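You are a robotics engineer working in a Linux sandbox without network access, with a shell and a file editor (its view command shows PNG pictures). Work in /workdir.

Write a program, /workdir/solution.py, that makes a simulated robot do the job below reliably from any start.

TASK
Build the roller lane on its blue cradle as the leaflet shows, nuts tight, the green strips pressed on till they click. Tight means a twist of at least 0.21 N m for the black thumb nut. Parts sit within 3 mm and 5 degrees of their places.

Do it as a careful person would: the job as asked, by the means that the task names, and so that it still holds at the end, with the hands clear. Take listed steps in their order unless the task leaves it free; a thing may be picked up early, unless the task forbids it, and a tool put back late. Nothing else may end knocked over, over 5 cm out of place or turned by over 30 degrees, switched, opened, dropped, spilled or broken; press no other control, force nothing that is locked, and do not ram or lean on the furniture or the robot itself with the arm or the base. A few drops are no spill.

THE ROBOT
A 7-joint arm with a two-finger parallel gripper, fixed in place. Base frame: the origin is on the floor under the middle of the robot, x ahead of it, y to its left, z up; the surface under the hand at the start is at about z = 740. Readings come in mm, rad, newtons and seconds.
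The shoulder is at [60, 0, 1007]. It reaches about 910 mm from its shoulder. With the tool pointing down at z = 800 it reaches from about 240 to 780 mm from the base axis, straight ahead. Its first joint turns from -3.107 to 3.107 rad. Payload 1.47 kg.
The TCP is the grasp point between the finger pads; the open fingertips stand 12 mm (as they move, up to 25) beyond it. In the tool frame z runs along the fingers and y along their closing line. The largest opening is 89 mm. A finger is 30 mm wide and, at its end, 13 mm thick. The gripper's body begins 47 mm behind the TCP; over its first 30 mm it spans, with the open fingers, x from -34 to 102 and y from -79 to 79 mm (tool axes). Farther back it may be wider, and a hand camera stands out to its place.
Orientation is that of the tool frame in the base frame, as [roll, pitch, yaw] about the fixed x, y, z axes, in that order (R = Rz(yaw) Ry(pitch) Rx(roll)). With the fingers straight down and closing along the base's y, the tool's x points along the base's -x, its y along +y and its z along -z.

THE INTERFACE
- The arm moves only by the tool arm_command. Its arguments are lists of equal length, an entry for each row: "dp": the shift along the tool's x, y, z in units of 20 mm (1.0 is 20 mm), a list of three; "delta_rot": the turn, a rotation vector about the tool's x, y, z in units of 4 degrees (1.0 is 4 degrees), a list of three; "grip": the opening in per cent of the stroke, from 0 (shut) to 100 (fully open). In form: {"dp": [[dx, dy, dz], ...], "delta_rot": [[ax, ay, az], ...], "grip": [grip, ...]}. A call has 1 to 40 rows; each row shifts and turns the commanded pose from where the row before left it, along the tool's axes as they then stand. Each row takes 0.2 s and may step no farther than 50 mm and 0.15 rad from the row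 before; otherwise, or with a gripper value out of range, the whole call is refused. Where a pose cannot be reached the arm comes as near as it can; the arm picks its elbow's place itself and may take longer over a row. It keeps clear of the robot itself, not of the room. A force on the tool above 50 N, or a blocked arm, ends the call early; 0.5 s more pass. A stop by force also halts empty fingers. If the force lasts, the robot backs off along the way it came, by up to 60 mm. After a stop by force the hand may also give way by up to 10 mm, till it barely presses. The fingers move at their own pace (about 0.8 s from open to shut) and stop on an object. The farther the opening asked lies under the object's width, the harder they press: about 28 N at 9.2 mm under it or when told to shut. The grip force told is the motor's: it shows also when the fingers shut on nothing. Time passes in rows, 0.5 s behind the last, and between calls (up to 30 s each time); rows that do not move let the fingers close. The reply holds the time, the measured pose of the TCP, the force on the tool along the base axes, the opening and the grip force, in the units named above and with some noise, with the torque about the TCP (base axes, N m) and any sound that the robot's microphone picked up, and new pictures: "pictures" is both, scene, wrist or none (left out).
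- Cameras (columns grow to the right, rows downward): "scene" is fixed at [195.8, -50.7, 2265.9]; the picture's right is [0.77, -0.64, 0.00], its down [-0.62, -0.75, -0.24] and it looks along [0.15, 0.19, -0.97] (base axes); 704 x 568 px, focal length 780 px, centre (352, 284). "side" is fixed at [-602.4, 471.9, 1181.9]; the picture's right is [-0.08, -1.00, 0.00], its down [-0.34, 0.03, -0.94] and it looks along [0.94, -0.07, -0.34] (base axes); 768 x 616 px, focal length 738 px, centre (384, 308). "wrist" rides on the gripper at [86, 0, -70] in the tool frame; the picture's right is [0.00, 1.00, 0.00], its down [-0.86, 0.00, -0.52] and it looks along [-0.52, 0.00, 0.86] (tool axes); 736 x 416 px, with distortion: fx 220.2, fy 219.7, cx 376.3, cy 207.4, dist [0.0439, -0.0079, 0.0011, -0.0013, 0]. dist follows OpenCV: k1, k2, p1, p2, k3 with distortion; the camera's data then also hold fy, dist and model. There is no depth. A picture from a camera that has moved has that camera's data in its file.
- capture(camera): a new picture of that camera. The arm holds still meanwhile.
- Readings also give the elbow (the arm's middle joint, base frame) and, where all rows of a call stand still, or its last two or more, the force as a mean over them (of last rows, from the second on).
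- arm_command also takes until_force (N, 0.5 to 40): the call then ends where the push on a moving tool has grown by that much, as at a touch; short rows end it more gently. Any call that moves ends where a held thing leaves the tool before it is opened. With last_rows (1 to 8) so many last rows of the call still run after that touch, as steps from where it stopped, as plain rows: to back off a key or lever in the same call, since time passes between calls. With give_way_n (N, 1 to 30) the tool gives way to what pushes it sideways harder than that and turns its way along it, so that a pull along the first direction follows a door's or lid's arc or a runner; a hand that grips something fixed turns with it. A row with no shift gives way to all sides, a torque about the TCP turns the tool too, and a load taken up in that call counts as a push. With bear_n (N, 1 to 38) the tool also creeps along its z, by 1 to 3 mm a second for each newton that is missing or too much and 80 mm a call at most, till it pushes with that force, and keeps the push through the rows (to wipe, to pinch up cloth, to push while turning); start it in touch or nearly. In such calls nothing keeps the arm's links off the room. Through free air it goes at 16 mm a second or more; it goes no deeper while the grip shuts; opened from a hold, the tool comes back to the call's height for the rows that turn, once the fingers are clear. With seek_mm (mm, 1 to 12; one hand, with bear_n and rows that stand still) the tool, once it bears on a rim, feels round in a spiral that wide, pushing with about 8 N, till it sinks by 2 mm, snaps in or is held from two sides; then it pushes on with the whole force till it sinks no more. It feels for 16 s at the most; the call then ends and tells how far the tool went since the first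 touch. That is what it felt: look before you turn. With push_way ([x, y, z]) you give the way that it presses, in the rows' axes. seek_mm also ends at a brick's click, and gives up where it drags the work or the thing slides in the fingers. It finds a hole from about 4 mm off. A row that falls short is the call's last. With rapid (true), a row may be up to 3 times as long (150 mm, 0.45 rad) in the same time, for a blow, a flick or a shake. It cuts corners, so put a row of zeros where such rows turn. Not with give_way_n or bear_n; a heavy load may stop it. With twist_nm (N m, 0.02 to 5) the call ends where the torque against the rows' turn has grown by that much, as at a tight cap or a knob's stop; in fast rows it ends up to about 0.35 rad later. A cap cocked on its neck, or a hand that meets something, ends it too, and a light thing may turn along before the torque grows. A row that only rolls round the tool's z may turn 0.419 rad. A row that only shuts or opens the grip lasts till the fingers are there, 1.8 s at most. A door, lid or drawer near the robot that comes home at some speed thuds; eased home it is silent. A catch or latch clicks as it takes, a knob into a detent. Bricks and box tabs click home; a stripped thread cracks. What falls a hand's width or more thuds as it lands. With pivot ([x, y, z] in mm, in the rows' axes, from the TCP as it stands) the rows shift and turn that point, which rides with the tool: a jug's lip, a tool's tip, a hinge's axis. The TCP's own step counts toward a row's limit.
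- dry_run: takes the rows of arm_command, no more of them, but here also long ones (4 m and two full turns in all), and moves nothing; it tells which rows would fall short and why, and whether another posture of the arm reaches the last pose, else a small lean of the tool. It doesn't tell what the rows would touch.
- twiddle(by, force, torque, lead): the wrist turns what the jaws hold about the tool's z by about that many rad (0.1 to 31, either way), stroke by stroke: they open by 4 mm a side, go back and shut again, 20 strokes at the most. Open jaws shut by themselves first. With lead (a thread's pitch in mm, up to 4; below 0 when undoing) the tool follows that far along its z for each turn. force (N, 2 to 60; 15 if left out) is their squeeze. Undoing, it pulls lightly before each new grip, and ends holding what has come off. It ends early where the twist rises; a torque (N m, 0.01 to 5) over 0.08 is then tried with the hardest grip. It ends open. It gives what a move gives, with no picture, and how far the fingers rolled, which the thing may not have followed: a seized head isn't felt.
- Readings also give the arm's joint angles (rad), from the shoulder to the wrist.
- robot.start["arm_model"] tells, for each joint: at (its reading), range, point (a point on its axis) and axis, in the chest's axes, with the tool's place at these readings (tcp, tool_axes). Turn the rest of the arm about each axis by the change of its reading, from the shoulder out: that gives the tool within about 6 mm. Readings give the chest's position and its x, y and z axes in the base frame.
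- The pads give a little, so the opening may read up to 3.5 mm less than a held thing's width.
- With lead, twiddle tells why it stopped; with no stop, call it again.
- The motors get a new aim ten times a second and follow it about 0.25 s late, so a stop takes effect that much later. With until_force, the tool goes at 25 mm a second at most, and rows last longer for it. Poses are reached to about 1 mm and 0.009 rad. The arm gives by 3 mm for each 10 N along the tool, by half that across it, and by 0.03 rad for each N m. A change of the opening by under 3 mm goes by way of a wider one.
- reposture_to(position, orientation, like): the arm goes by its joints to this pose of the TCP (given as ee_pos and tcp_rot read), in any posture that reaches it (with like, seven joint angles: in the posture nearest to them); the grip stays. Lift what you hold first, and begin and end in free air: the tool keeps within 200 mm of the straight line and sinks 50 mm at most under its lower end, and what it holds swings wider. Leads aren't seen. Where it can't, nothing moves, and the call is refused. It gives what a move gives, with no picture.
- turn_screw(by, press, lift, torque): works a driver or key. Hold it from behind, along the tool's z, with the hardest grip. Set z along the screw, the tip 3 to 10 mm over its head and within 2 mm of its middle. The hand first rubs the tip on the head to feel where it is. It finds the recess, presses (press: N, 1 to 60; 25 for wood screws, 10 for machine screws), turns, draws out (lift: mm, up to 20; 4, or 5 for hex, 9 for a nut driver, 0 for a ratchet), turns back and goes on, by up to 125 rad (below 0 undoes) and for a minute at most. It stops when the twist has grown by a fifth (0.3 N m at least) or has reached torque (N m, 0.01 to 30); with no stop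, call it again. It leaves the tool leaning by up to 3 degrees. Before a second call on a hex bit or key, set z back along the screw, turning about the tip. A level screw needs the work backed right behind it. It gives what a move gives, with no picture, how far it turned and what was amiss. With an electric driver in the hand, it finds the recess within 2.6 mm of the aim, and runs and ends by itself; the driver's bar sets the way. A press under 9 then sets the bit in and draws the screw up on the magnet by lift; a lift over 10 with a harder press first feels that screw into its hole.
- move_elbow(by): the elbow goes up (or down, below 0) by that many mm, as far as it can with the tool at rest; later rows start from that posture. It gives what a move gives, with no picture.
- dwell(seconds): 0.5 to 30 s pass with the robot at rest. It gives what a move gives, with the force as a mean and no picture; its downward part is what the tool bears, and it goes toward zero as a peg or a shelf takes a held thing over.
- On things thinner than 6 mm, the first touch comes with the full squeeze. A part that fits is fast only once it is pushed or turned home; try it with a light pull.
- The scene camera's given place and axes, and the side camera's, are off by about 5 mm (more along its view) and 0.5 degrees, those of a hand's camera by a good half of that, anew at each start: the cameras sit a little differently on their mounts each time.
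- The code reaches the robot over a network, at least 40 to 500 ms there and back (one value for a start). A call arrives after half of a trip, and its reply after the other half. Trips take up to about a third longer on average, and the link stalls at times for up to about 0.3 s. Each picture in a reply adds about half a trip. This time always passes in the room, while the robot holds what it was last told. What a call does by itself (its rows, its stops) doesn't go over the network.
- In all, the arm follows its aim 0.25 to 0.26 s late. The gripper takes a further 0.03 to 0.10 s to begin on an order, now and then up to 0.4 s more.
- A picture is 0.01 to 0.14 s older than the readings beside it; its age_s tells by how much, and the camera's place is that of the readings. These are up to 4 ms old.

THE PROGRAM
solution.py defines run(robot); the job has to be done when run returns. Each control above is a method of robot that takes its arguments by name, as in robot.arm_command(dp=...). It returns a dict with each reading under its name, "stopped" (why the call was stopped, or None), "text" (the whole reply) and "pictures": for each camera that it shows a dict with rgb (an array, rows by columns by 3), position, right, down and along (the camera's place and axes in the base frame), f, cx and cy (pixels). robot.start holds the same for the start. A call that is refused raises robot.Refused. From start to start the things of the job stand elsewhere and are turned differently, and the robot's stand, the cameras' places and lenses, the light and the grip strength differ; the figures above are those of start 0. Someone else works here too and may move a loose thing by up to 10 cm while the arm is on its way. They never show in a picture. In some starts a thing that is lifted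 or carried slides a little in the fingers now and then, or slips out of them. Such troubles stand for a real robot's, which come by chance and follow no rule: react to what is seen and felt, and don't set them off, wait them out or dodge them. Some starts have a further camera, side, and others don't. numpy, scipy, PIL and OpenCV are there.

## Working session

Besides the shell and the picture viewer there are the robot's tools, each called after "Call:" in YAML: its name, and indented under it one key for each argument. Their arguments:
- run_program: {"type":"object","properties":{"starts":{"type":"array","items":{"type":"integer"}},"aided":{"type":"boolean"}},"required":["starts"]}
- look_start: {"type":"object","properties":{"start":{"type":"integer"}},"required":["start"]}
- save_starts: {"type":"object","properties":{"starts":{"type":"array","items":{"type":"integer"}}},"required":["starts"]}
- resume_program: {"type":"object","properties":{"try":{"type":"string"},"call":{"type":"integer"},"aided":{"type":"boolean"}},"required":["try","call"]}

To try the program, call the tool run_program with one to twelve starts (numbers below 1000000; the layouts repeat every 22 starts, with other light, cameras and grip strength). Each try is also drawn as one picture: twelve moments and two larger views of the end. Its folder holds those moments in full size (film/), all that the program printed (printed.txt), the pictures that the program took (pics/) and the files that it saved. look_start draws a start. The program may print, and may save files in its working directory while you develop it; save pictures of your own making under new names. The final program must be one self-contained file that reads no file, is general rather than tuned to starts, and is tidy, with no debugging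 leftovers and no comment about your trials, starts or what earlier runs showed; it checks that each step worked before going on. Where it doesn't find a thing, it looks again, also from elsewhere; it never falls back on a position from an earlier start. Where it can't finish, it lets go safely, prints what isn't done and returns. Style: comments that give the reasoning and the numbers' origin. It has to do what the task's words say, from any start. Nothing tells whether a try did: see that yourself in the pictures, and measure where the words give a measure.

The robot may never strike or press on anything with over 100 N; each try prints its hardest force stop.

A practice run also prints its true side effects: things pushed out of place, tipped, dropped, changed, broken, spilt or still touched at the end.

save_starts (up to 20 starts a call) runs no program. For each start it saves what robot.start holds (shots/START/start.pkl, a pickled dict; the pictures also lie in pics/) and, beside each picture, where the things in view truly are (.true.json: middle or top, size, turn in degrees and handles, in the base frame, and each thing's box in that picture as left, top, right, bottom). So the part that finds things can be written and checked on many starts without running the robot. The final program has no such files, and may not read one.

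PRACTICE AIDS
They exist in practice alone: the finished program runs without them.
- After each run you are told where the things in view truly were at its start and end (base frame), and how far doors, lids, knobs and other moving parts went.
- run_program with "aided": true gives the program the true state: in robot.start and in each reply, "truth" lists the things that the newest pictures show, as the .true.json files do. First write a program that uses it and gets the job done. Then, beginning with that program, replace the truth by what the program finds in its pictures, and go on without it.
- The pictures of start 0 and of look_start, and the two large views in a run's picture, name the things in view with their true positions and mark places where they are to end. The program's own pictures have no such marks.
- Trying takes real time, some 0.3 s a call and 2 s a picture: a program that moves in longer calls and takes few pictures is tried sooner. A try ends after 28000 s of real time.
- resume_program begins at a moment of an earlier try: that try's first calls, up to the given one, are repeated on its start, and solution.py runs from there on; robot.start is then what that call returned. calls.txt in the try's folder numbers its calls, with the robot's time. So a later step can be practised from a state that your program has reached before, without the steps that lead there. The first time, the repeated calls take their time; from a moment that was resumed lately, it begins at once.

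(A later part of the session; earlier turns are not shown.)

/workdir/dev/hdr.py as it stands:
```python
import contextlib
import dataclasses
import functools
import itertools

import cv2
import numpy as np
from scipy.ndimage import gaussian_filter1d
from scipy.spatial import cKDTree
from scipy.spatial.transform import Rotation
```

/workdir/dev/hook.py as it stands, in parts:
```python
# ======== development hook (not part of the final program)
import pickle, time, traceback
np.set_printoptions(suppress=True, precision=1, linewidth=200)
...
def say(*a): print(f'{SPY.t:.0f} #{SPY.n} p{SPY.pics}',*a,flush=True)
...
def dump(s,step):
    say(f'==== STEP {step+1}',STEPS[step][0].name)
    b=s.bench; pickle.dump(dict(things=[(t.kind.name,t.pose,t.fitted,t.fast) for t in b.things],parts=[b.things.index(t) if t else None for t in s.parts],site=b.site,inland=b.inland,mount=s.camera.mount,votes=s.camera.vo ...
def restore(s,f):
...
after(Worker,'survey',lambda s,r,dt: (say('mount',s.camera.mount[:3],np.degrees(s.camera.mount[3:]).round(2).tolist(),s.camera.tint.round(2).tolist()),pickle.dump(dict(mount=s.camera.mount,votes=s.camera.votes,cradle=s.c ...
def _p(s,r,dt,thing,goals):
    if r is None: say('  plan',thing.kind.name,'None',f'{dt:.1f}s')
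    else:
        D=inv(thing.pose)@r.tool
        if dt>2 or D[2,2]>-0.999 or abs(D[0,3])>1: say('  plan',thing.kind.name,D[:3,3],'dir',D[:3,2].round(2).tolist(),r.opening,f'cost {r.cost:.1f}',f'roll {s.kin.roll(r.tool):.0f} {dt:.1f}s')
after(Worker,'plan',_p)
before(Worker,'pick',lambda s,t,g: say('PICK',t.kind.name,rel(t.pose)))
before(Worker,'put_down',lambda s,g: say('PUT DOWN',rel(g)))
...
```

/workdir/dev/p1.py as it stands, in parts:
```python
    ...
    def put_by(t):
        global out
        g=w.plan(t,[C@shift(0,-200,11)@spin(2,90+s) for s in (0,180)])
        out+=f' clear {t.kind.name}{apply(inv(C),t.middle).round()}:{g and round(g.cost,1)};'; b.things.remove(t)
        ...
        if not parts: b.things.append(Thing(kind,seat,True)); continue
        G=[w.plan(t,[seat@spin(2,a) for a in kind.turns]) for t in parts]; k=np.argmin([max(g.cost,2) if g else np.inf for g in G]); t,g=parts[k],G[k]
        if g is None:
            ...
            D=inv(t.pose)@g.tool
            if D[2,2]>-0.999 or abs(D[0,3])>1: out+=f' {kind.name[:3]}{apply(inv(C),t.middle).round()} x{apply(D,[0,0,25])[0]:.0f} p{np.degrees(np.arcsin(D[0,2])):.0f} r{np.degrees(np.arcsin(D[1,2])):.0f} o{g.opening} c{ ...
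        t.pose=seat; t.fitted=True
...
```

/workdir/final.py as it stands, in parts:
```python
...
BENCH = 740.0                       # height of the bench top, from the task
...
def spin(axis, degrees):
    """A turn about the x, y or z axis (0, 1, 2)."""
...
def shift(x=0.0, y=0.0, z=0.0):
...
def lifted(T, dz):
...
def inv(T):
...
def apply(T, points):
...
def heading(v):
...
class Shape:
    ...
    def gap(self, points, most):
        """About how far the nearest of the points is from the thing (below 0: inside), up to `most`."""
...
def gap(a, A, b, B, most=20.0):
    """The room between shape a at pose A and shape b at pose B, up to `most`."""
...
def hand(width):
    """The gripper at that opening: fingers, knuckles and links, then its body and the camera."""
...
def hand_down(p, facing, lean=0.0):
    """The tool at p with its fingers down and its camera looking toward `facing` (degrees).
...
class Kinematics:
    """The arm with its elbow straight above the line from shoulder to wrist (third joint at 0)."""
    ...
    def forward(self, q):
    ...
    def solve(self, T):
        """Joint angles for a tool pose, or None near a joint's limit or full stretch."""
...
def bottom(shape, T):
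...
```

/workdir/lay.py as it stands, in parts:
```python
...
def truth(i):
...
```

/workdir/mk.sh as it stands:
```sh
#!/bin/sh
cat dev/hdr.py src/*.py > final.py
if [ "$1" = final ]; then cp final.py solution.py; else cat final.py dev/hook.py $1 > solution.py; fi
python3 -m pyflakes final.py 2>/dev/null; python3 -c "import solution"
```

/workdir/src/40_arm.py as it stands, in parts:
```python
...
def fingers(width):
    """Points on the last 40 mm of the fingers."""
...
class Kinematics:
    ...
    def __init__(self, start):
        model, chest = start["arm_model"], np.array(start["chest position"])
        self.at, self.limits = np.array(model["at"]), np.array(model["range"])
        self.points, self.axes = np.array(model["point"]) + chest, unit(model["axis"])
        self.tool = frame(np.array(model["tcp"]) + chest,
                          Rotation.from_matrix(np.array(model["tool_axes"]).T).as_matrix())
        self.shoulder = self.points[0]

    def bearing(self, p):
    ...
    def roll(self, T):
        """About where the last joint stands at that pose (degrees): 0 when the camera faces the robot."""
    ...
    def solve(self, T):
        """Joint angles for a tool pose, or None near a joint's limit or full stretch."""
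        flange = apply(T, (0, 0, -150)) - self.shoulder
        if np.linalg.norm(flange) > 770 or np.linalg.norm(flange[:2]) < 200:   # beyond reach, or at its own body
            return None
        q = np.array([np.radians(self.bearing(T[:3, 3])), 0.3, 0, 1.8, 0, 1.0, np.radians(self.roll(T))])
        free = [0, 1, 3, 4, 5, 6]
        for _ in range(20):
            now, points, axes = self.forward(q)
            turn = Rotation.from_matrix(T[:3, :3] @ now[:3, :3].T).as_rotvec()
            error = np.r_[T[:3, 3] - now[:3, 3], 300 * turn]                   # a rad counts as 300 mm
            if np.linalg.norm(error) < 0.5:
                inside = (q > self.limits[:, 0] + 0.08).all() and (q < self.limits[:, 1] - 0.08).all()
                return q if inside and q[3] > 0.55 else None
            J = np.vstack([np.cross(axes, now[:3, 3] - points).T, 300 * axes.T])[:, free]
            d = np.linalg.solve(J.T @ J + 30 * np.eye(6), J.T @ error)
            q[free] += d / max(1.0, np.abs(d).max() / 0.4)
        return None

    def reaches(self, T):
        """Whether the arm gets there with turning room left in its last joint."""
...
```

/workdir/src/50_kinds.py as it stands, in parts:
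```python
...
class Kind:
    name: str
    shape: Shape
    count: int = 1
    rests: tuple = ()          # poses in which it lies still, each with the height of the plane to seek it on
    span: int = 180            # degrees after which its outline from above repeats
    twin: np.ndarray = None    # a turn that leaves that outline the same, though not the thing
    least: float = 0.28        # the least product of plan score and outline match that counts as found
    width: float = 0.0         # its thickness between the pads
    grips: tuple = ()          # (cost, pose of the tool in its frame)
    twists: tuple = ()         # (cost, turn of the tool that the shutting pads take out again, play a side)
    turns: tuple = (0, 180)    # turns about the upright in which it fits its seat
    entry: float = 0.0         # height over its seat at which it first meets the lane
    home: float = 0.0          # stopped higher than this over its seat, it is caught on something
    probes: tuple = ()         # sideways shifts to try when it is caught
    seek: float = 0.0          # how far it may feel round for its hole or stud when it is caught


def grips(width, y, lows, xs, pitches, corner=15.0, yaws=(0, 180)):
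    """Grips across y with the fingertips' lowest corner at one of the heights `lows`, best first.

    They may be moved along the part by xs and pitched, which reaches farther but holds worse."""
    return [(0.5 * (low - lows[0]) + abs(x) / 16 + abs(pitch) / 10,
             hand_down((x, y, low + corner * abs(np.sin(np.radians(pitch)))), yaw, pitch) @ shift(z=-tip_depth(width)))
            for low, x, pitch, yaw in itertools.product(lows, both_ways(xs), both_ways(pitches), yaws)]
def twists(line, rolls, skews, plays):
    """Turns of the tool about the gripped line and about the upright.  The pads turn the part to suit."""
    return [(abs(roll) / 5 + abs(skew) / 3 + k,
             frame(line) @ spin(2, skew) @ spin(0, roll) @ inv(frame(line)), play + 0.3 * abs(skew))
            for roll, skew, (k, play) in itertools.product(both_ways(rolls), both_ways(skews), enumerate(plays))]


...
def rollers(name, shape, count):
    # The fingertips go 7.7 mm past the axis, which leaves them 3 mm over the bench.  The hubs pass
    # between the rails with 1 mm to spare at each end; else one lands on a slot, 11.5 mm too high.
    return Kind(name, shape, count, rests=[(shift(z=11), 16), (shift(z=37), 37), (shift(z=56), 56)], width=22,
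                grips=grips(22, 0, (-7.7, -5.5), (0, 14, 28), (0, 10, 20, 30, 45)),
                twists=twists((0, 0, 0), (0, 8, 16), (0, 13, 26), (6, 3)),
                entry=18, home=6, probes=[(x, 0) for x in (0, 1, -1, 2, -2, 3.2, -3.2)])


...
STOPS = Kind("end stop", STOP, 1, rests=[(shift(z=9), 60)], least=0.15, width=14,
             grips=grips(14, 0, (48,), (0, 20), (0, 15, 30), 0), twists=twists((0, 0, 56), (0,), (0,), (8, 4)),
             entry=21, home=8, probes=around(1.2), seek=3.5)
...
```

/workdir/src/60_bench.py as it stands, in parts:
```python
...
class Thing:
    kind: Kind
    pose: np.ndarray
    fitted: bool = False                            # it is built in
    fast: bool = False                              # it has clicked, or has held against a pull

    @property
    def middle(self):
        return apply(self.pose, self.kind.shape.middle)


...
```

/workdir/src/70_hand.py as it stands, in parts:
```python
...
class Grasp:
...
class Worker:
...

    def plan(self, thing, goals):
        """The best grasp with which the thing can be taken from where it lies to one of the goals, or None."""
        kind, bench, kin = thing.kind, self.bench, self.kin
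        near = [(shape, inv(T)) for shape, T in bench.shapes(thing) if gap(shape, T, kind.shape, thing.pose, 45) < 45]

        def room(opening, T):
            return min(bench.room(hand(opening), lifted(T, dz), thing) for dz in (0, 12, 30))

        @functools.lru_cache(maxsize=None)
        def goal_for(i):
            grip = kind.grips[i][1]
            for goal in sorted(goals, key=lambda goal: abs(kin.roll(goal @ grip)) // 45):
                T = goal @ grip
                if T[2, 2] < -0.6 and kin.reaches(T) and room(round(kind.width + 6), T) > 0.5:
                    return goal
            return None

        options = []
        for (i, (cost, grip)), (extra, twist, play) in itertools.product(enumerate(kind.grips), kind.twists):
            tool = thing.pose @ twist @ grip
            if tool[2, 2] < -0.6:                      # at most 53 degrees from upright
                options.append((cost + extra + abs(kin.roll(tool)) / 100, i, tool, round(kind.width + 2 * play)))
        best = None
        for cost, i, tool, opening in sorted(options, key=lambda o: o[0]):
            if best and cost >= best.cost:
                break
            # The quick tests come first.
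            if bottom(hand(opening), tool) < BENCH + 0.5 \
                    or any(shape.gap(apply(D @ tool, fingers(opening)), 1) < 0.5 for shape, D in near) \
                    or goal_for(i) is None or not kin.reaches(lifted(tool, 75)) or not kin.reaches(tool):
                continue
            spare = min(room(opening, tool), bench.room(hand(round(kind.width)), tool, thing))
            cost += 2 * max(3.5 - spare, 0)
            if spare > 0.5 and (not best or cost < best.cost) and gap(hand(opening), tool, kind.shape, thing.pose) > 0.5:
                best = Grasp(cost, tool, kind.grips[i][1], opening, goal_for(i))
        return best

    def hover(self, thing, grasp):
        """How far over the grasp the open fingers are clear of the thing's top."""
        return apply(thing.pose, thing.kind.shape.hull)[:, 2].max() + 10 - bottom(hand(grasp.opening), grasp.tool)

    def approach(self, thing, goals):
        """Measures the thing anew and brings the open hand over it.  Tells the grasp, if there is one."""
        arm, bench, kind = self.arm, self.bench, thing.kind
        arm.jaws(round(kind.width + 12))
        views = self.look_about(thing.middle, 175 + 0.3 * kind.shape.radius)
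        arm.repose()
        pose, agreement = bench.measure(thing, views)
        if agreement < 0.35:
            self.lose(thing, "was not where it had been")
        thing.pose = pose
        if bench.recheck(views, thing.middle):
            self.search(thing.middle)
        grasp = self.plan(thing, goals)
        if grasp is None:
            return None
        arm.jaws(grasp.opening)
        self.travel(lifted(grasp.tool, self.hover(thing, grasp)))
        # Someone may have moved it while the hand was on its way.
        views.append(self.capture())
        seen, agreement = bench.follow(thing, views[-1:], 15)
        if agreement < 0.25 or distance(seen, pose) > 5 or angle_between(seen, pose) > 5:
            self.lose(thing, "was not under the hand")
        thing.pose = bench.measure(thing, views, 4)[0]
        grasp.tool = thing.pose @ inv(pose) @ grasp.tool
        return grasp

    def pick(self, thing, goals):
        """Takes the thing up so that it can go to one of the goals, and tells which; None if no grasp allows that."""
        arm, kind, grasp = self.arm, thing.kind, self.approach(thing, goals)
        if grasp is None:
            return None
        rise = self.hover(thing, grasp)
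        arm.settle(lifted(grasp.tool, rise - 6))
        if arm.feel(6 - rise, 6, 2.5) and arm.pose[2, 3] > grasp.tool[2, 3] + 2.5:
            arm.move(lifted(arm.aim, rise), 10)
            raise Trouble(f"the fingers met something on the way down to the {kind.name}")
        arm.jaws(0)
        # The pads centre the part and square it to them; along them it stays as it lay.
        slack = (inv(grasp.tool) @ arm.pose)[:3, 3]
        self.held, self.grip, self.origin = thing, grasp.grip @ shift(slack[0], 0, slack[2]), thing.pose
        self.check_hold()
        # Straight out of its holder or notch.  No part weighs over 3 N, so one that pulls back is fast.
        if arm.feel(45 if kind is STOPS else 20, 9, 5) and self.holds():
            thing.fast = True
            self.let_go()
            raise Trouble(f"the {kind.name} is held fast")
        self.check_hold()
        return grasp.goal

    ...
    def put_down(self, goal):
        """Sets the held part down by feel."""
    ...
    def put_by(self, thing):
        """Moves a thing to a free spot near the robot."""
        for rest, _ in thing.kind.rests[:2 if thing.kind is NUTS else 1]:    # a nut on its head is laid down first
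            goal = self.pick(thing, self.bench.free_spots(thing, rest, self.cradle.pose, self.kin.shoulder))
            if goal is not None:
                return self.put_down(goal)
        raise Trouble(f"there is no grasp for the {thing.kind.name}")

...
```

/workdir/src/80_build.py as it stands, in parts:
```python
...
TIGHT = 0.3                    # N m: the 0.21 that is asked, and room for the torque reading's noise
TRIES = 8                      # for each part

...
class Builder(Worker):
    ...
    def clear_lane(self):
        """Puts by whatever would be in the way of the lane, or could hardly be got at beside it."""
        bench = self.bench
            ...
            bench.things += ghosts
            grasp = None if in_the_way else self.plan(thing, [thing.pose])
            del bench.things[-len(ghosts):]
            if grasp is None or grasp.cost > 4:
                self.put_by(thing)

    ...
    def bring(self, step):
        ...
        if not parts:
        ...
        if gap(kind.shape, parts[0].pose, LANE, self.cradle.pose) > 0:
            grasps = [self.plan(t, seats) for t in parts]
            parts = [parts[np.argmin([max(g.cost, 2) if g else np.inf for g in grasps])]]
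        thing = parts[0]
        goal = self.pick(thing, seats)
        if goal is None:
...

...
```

```bash
cd /workdir && python3 - <<'E'
def sub(f,a,b):
    s=open(f).read(); assert s.count(a)==1,(f,a,s.count(a)); open(f,'w').write(s.replace(a,b))
f='src/50_kinds.py'
sub(f,'''    return Kind(name, shape, count, rests=[(shift(z=11), 16), (shift(z=37), 37), (shift(z=56), 56)], width=22,
                grips=grips(22, 0, (-7.7, -5.5), (0, 14, 28), (0, 10, 20, 30, 45)),
                twists=twists((0, 0, 0), (0, 8, 16), (0, 13, 26), (6, 3)),
''','''    # One that lies close along the tray is taken by its end, or with the fingertips over the tray's floor.
    return Kind(name, shape, count, rests=[(shift(z=11), 16), (shift(z=37), 37), (shift(z=56), 56)], width=22,
                grips=grips(22, 0, (-7.7, -5.5), (0, 14, 28), (10, 20, 30, 45))
                + grips(22, 0, (-7.7, -5.5, -3.5, -2), (0, 14, 28, 38, 47), (0,)),
                twists=twists((0, 0, 0), (0, 6, 12, 18), (0, 13), (6, 3.5, 2)),
''')
f='src/70_hand.py'
sub(f,'''    def plan(self, thing, goals):
        """The best grasp with which the thing can be taken from where it lies to one of the goals, or None."""''','''    def plan(self, thing, goals, worst=np.inf):
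        """The best grasp with which the thing can be taken from where it lies to one of the goals, or None."""''')
sub(f,'''            if best and cost >= best.cost:
                break''','''            if cost >= worst:
                break''')
sub(f,'''            if spare > 0.5 and (not best or cost < best.cost) and gap(hand(opening), tool, kind.shape, thing.pose) > 0.5:
                best = Grasp(cost, tool, kind.grips[i][1], opening, goal_for(i))''','''            if spare > 0.5 and cost < worst and gap(hand(opening), tool, kind.shape, thing.pose) > 0.5:
                best, worst = Grasp(cost, tool, kind.grips[i][1], opening, goal_for(i)), cost''')
sub(f,'def approach(self, thing, goals):','def approach(self, thing, goals, worst):')
sub(f,'''        grasp = self.plan(thing, goals)
        if grasp is None:''','''        grasp = self.plan(thing, goals, worst)
        if grasp is None:''')
sub(f,'def pick(self, thing, goals):','def pick(self, thing, goals, worst=np.inf):')
sub(f,'self.approach(thing, goals)','self.approach(thing, goals, worst)')
sub(f,'''            if goal is not None:
                return self.put_down(goal)''','''            if goal is not None:
                thing.put_by = True
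                return self.put_down(goal)''')
sub('src/60_bench.py','''    fast: bool = False ''','''    put_by: bool = False                            # it lies where the robot has laid it down
    fast: bool = False ''')
f='src/80_build.py'
sub(f,'''            grasp = None if in_the_way else self.plan(thing, [thing.pose])
            del bench.things[-len(ghosts):]
            if grasp is None or grasp.cost > 4:''','''            grasp = None if in_the_way else self.plan(thing, [thing.pose], 2 * AWKWARD)
            del bench.things[-len(ghosts):]
            if grasp is None or grasp.cost > AWKWARD and self.plan(thing, [thing.pose], grasp.cost - 2):''')
sub(f,'''TRIES = 8 ''','''AWKWARD = 6.0                  # a grasp that costs more is used only to lay the part down in the open
TRIES = 8 ''')
sub(f,'grasps = [self.plan(t, seats) for t in parts]','grasps = [self.plan(t, seats, AWKWARD) for t in parts]')
sub(f,'goal = self.pick(thing, seats)','goal = self.pick(thing, seats, np.inf if thing.put_by or kind is STOPS else AWKWARD)')
f='dev/p1.py'
sub(f,'for a in kind.turns]) for t in parts]','for a in kind.turns],AWKWARD) for t in parts]')
sub(f,"g=w.plan(t,[C@shift(0,-200,11)@spin(2,90+s) for s in (0,180)])","g=w.plan(t,[C@shift(260,-60,11)@spin(2,90+s) for s in (0,180)]+[C@shift(200,170,11)@spin(2,90+s) for s in (0,180)]+[C@shift(20,-120,11)@spin(2,s) for s in (0,180)])")
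sub(f,"if D[2,2]>-0.999 or abs(D[0,3])>1:","if g.cost>3:")
sub(f,"x{apply(D,[0,0,25])[0]:.0f}","x{apply(D,[0,0,25])[0]:.0f} z{apply(D,[0,0,25.2])[2]:.0f}")
f='dev/hook.py'
sub(f,'(t.kind.name,t.pose,t.fitted,t.fast)','(t.kind.name,t.pose,t.fitted,t.put_by,t.fast)')
sub(f,'def _p(s,r,dt,thing,goals):','def _p(s,r,dt,thing,goals,*a):')
sub(f,"lambda s,t,g: say('PICK'","lambda s,t,g,*a: say('PICK'")
sub(f,"if dt>2 or D[2,2]>-0.999 or abs(D[0,3])>1: say","if (dt>2 or r.cost>2) and sys._getframe(2).f_code.co_name=='approach': say")
sub(f,"if r is None: say('  plan'","if r is None: (dt>2 or sys._getframe(2).f_code.co_name=='approach') and say('  plan'")
sub(f,"import pickle, time, traceback","import pickle, sys, time, traceback")
E
./mk.sh; export OMP_NUM_THREADS=1 OPENBLAS_NUM_THREADS=1; (python3 dev/p1.py 0 1 2 3 4 5 6 7 8 9 10 > /tmp/p1a & python3 dev/p1.py 11 12 13 14 15 16 17 18 19 20 21 > /tmp/p1b; wait); cat /tmp/p1a /tmp/p1b
```

```text
0 14s  clear white roller[-157.   -1.   11.]:0.3; STAGE white roller[-323.  -88.   11.] whi[-323.  -88.   11.] x-0 z-2 p-0 r-12 o26 c8.3;
1 13s  clear white roller[-158.   13.   11.]:0.4; whi[-318.  158.   20.] x28 z-8 p0 r-0 o26 c4.9;
2 25s  clear white roller[-162.  -24.   11.]:0.2; whi[-440.  171.   11.] x0 z-0 p-30 r0 o34 c3.4; STAGE red roller[-334.  231.   11.] red[-334.  231.   11.] x14 z-0 p30 r-0 o26 c6.3;
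3 12s 
4 25s  clear white roller[-165.   -2.   11.]:1.1; red[-448.  100.   11.] x0 z-0 p-30 r0 o34 c3.4; STAGE white roller[-273.   20.   20.] whi[-273.   20.   20.] x-47 z-8 p-0 r0 o26 c7.7; STAGE red roller[-426.  213.   11.] NONE
5 24s  clear red roller[-241.  -94.   11.]:6.8; clear red roller[-189.  119.   11.]:12.8;
6 56s  STAGE white roller[-459.  166.   11.] whi[-459.  166.   11.] x-47 z-3 p-0 r12 o34 c8.7;
7 16s 
8 11s  clear white roller[-163.  -10.   11.]:0.1; whi[-420.    5.   11.] x28 z-8 p-0 r0 o29 c3.1;
9 54s  clear white roller[-177.   47.   11.]:7.3; STAGE white roller[-297.  231.   11.] whi[-297.  231.   11.] x-28 z-3 p-0 r-12 o34 c7.4;
10 10s  clear white roller[-207.  -99.   11.]:2.8; clear red roller[-163.   56.   11.]:0.2; whi[-325.  117.   20.] x-28 z-8 p0 r-0 o29 c3.7;
11 20s  clear white roller[-143.  -11.   11.]:1.8; STAGE white roller[-370.   74.   20.] whi[-370.   74.   20.] x38 z-8 p-0 r0 o34 c3.3; STAGE white roller[-414.  182.   11.] whi[-414.  182.   11.] x47 z-5 p-0 r6 o34 c5.6;
12 75s  whi[-309.  258.   11.] x-0 z-3 p-0 r12 o34 c5.8; STAGE white roller[-407.  154.   11.] whi[-407.  154.   11.] x28 z-2 p0 r6 o34 c9.3;
13 10s  clear white roller[-155.  -57.   11.]:0.2;
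14 25s  whi[-457.  110.   11.] x0 z-5 p0 r6 o34 c3.2;
15 10s  clear white roller[-210.  -89.   11.]:0.7;
16 10s 
17 21s  whi[-280.  231.   11.] x28 z-8 p0 r-0 o29 c3.5; STAGE white roller[-223.  -31.   20.] whi[-223.  -31.   20.] x-38 z-8 p-0 r0 o34 c3.5;
18 10s  clear white roller[-180.  -27.   11.]:5.6;
19 54s  clear white roller[-152.  -53.   11.]:0.2; STAGE white roller[-462.  112.   11.] whi[-462.  112.   11.] x38 z-2 p0 r12 o34 c8.5;
20 19s  clear white roller[-145.  -60.   11.]:4.2; whi[-416.  -46.   11.] x28 z-8 p-0 r0 o26 c5.3;
21 11s  clear white roller[-195.  -84.   11.]:3.3; clear red roller[-172.   52.   11.]:4.0; whi[-232.  230.   11.] x28 z-8 p0 r0 o29 c3.5;
```

```bash
cd /workdir && cat > /tmp/r.py <<'E'
exec(open('dev/lib.py').read())
from lay import truth
k=Kinematics(pickle.load(open('shots/0/start.pkl','rb')))
print(k.limits.T)
for lean in (0,10,20,30,45):
    o=[]
    for z in (768,843):
        for r in range(600,950,2):
            T=hand_down((60+r,0,z),180,lean); q=k.solve(T)
            if q is None: break
            last=(r,round(q[3],2),round(np.linalg.norm(apply(T,(0,0,-150))-k.shoulder)))
        o.append(last)
    print(lean,o)
q=k.solve(hand_down((760,0,768),180,0))
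for a in (0.8,0.7,0.6,0.55,0.5,0.45,0.4,0.3,0.2):
    q[3]=a; T,p,ax=k.forward(q); print(a,np.linalg.norm(p[5]-p[1]).round(1),end='; ')
print()
for i in range(22):
    sh=np.array(pickle.load(open(f'shots/{i}/start.pkl','rb'))['chest position'])+(60,0,0); sh=Kinematics(pickle.load(open(f'shots/{i}/start.pkl','rb'))).shoulder
    L=[(round(np.linalg.norm((t['centre']-sh)[:2])),t['name'].split()[0][:3],round(abs((t['yaw']-heading(t['centre']-sh)+90)%180-90))) for t in truth(i)]
    print(i,[l for l in sorted(L)[::-1] if l[0]>700])
E
python3 /tmp/r.py
```

```text
[[-3.05 -2.02 -3.05 -0.05 -3.05 -1.66 -3.05]
 [ 3.05  2.06  3.05  3.16  3.05  3.11  3.05]]
0 [(722, np.float64(0.59), 727), (716, np.float64(0.61), 716)]
10 [(764, np.float64(0.58), 743), (760, np.float64(0.6), 734)]
20 [(802, np.float64(0.56), 757), (800, np.float64(0.6), 749)]
30 [(832, np.float64(0.6), 765), (836, np.float64(0.56), 762)]
45 [(864, np.float64(0.57), 769), (872, np.float64(0.62), 768)]
0.8 636.0; 0.7 641.6; 0.6 645.7; 0.55 647.1; 0.5 648.1; 0.45 648.7; 0.4 648.9; 0.3 648.1; 0.2 645.7; 
0 [(706, 'gre', 43), (704, 'red', 0)]
1 [(717, 'red', 52), (712, 'whi', 57)]
2 [(803, 'whi', 43), (790, 'red', 47), (716, 'slo', 89)]
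3 [(702, 'whi', 28)]
4 [(851, 'red', 60), (803, 'red', 43), (798, 'whi', 5), (718, 'whi', 56)]
5 []
6 [(780, 'whi', 80), (711, 'slo', 77), (704, 'bla', 56)]
7 [(753, 'whi', 45)]
8 []
9 [(802, 'whi', 5), (772, 'whi', 74), (767, 'whi', 47), (722, 'bla', 3)]
10 []
11 [(729, 'gre', 37)]
12 [(760, 'whi', 85), (717, 'gre', 54), (715, 'yel', 45), (712, 'whi', 42)]
13 []
14 [(729, 'red', 73), (727, 'whi', 87)]
15 [(762, 'whi', 44), (742, 'whi', 29), (721, 'whi', 25)]
16 [(706, 'whi', 3)]
17 [(747, 'bla', 30)]
18 [(716, 'whi', 53)]
19 [(778, 'whi', 82), (751, 'whi', 31), (749, 'gre', 46), (735, 'slo', 87), (714, 'yel', 65), (708, 'red', 24)]
20 [(712, 'bla', 42), (705, 'whi', 49)]
21 []
```

```bash
cd /workdir && python3 - <<'E'
exec(open('dev/lib.py').read())
for i in (0,3):
    k=Kinematics(pickle.load(open(f'shots/{i}/start.pkl','rb')))
    w=apply(inv(k.tool),k.points[5]); print(w,np.hypot(*w[:2]),k.axes[5]@k.tool[:3,:3],w@(k.axes[5]@k.tool[:3,:3]),k.points[:2])
def sub(f,a,b):
    s=open(f).read(); assert s.count(a)==1,(f,a,s.count(a)); open(f,'w').write(s.replace(a,b))
f='src/40_arm.py'
sub(f,'''        self.shoulder = self.points[0]
''','''        self.shoulder, self.wrist = self.points[0], apply(inv(self.tool), self.points[5])
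''')
sub(f,'''        flange = apply(T, (0, 0, -150)) - self.shoulder
        if np.linalg.norm(flange) > 770 or np.linalg.norm(flange[:2]) < 200:   # beyond reach, or at its own body
            return None
''','''        # The sixth joint circles the tool's axis, and by the arm model gets 648 mm from the shoulder at most.
        x, y, z = apply(inv(T), self.shoulder)
        if np.hypot(np.hypot(x, y) - np.hypot(*self.wrist[:2]), z - self.wrist[2]) > 646:
            return None
        if np.linalg.norm((apply(T, (0, 0, -150)) - self.shoulder)[:2]) < 200:     # too near the robot's own body
            return None
''')
sub(f,"return q if inside and q[3] > 0.55 else None","return q if inside else None")
f='src/50_kinds.py'
sub(f,"(0, 6, 12, 18), (0, 13), (6, 3.5, 2)","(0, 6, 12, 18), (0, 13, 26, 39), (6, 3.5, 2)")
sub(f,"abs(skew) / 3 + k,","abs(skew) / 5 + k,")
sub(f,"play + 0.3 * abs(skew))","play + 0.26 * abs(skew) + 0.0035 * skew ** 2)")
sub(f,'''    seek: float = 0.0          # how far it may feel round for its hole or stud when it is caught
''','''    seek: float = 0.0          # how far it may feel round for its hole or stud when it is caught

    @functools.cached_property
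    def options(self):
        """Every grip with every twist, the cheapest first: cost, number of the grip, twist and opening."""
        return sorted(((cost + extra, i, twist, round(self.width + 2 * play))
                       for i, (cost, _) in enumerate(self.grips) for extra, twist, play in self.twists),
                      key=lambda option: option[0])
''')
f='src/70_hand.py'
s=open(f).read(); a=s.index('        options = []'); b=s.index('    def hover')
s=s[:a]+'''        best = None
        for cost, i, twist, opening in kind.options:
            if cost >= worst:
                break
            tool = thing.pose @ twist @ kind.grips[i][1]
            cost += abs(kin.roll(tool)) / 100
            # The quick tests come first.  The tool may lean by 53 degrees at most.
            if cost >= worst or tool[2, 2] > -0.6 or bottom(hand(opening), tool) < BENCH + 0.5 \\
                    or any(shape.gap(apply(D @ tool, fingers(opening)), 1) < 0.5 for shape, D in near) \\
                    or goal_for(i) is None or not kin.reaches(tool) or not kin.reaches(lifted(tool, 60)):
                continue
            spare = min(room(opening, tool), bench.room(hand(round(kind.width)), tool, thing))
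            # A part that the pads turn must have room for that.
            cost += 2 * max(3.5 - spare, 0) + max(lies - bench.room(kind.shape, lifted(thing.pose @ twist, 2), thing, 0), 0)
            if spare > 0.5 and cost < worst and gap(hand(opening), tool, kind.shape, thing.pose) > 0.5:
                best, worst = Grasp(cost, tool, kind.grips[i][1], opening, goal_for(i)), cost
        return best

'''+s[b:]
s=s.replace('''thing.pose, 45) < 45]

        def room''','''thing.pose, 45) < 45]
        lies = bench.room(kind.shape, lifted(thing.pose, 2), thing, 0)

        def room''')
open(f,'w').write(s)
E
./mk.sh; python3 /tmp/r.py | head -7; export OMP_NUM_THREADS=1 OPENBLAS_NUM_THREADS=1; (python3 dev/p1.py 0 1 2 3 4 5 6 7 8 9 10 > /tmp/p1a & python3 dev/p1.py 11 12 13 14 15 16 17 18 19 20 21 > /tmp/p1b; wait); cat /tmp/p1a /tmp/p1b
```

```text
[  56.27  -51.01 -246.81] 75.94676991966534 [0.67 0.74 0.  ] 0.06488334352483151 [[  60.1    0.1 1006.9]
 [  60.1    0.1 1006.9]]
[  51.86  -55.52 -246.81] 75.96906745009946 [0.73 0.68 0.  ] -0.023420314185622473 [[  60.1    0.  1006.9]
 [  60.1    0.  1006.9]]
[[-3.05 -2.02 -3.05 -0.05 -3.05 -1.66 -3.05]
 [ 3.05  2.06  3.05  3.16  3.05  3.11  3.05]]
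0 [(720, np.float64(0.64), 725), (716, np.float64(0.61), 716)]
10 [(762, np.float64(0.64), 741), (760, np.float64(0.6), 734)]
20 [(800, np.float64(0.62), 755), (800, np.float64(0.6), 749)]
30 [(832, np.float64(0.6), 765), (834, np.float64(0.62), 760)]
45 [(862, np.float64(0.63), 767), (872, np.float64(0.62), 768)]
0 8s  clear white roller[-157.   -1.   11.]:0.3; STAGE white roller[-323.  -88.   11.] whi[-323.  -88.   11.] x-0 z-2 p-0 r-12 o26 c8.3;
1 6s  clear white roller[-158.   13.   11.]:0.4; whi[-318.  158.   20.] x28 z-8 p0 r-0 o26 c4.9;
2 20s  clear white roller[-162.  -24.   11.]:0.2; rai[ 72. 268.  17.] x-0 z7 p-0 r-8 o21 c5.0; whi[-440.  171.   11.] x0 z-0 p-30 r0 o34 c3.4; STAGE red roller[-334.  231.   11.] red[-334.  231.   11.] x14 z-0 p30 r-0 o26 c6.3;
3 3s 
4 24s  clear white roller[-165.   -2.   11.]:1.1; red[-448.  100.   11.] x0 z-0 p-30 r0 o34 c3.4; STAGE white roller[-273.   20.   20.] whi[-273.   20.   20.] x-47 z-8 p-0 r0 o26 c7.7; STAGE red roller[-426.  213.   11.] red[-426.  213.   11.] x-0 z5 p39 r-18 o52 c13.7;
5 21s  clear red roller[-241.  -94.   11.]:6.8; clear red roller[-189.  119.   11.]:12.8;
6 18s  STAGE white roller[-459.  166.   11.] whi[-459.  166.   11.] x-14 z-0 p18 r10 o42 c8.5;
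7 4s 
8 3s  clear white roller[-163.  -10.   11.]:0.1; whi[-420.    5.   11.] x28 z-8 p-0 r0 o29 c3.1;
9 16s  clear white roller[-177.   47.   11.]:7.3; STAGE white roller[-297.  231.   11.] whi[-297.  231.   11.] x-28 z-3 p-0 r-12 o34 c7.4;
10 3s  clear white roller[-207.  -99.   11.]:2.8; clear red roller[-163.   56.   11.]:0.2; whi[-325.  117.   20.] x-28 z-8 p0 r-0 o29 c3.7;
11 12s  clear white roller[-143.  -11.   11.]:1.8; STAGE white roller[-370.   74.   20.] whi[-370.   74.   20.] x38 z-8 p-0 r0 o34 c3.3; STAGE white roller[-414.  182.   11.] whi[-414.  182.   11.] x47 z-5 p-0 r6 o34 c5.6;
12 29s  whi[-309.  258.   11.] x-0 z-3 p-0 r12 o34 c5.8; STAGE white roller[-407.  154.   11.] whi[-407.  154.   11.] x28 z-2 p0 r6 o34 c9.3;
13 2s  clear white roller[-155.  -57.   11.]:0.2;
14 8s  whi[-457.  110.   11.] x0 z-5 p0 r6 o34 c3.2;
15 6s  clear white roller[-210.  -89.   11.]:0.7;
16 4s 
17 13s  whi[-280.  231.   11.] x28 z-8 p0 r-0 o29 c3.5; STAGE white roller[-223.  -31.   20.] whi[-223.  -31.   20.] x-38 z-8 p-0 r0 o34 c3.5;
18 6s  clear white roller[-180.  -27.   11.]:5.6;
19 15s  clear white roller[-152.  -53.   11.]:0.2; STAGE white roller[-462.  112.   11.] whi[-462.  112.   11.] x38 z-3 p0 r12 o34 c8.2;
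20 11s  clear white roller[-145.  -60.   11.]:4.2; whi[-416.  -46.   11.] x28 z-8 p-0 r0 o26 c5.3;
21 4s  clear white roller[-195.  -84.   11.]:3.3; clear red roller[-172.   52.   11.]:4.0; whi[-232.  230.   11.] x28 z-8 p0 r0 o29 c3.5;
```

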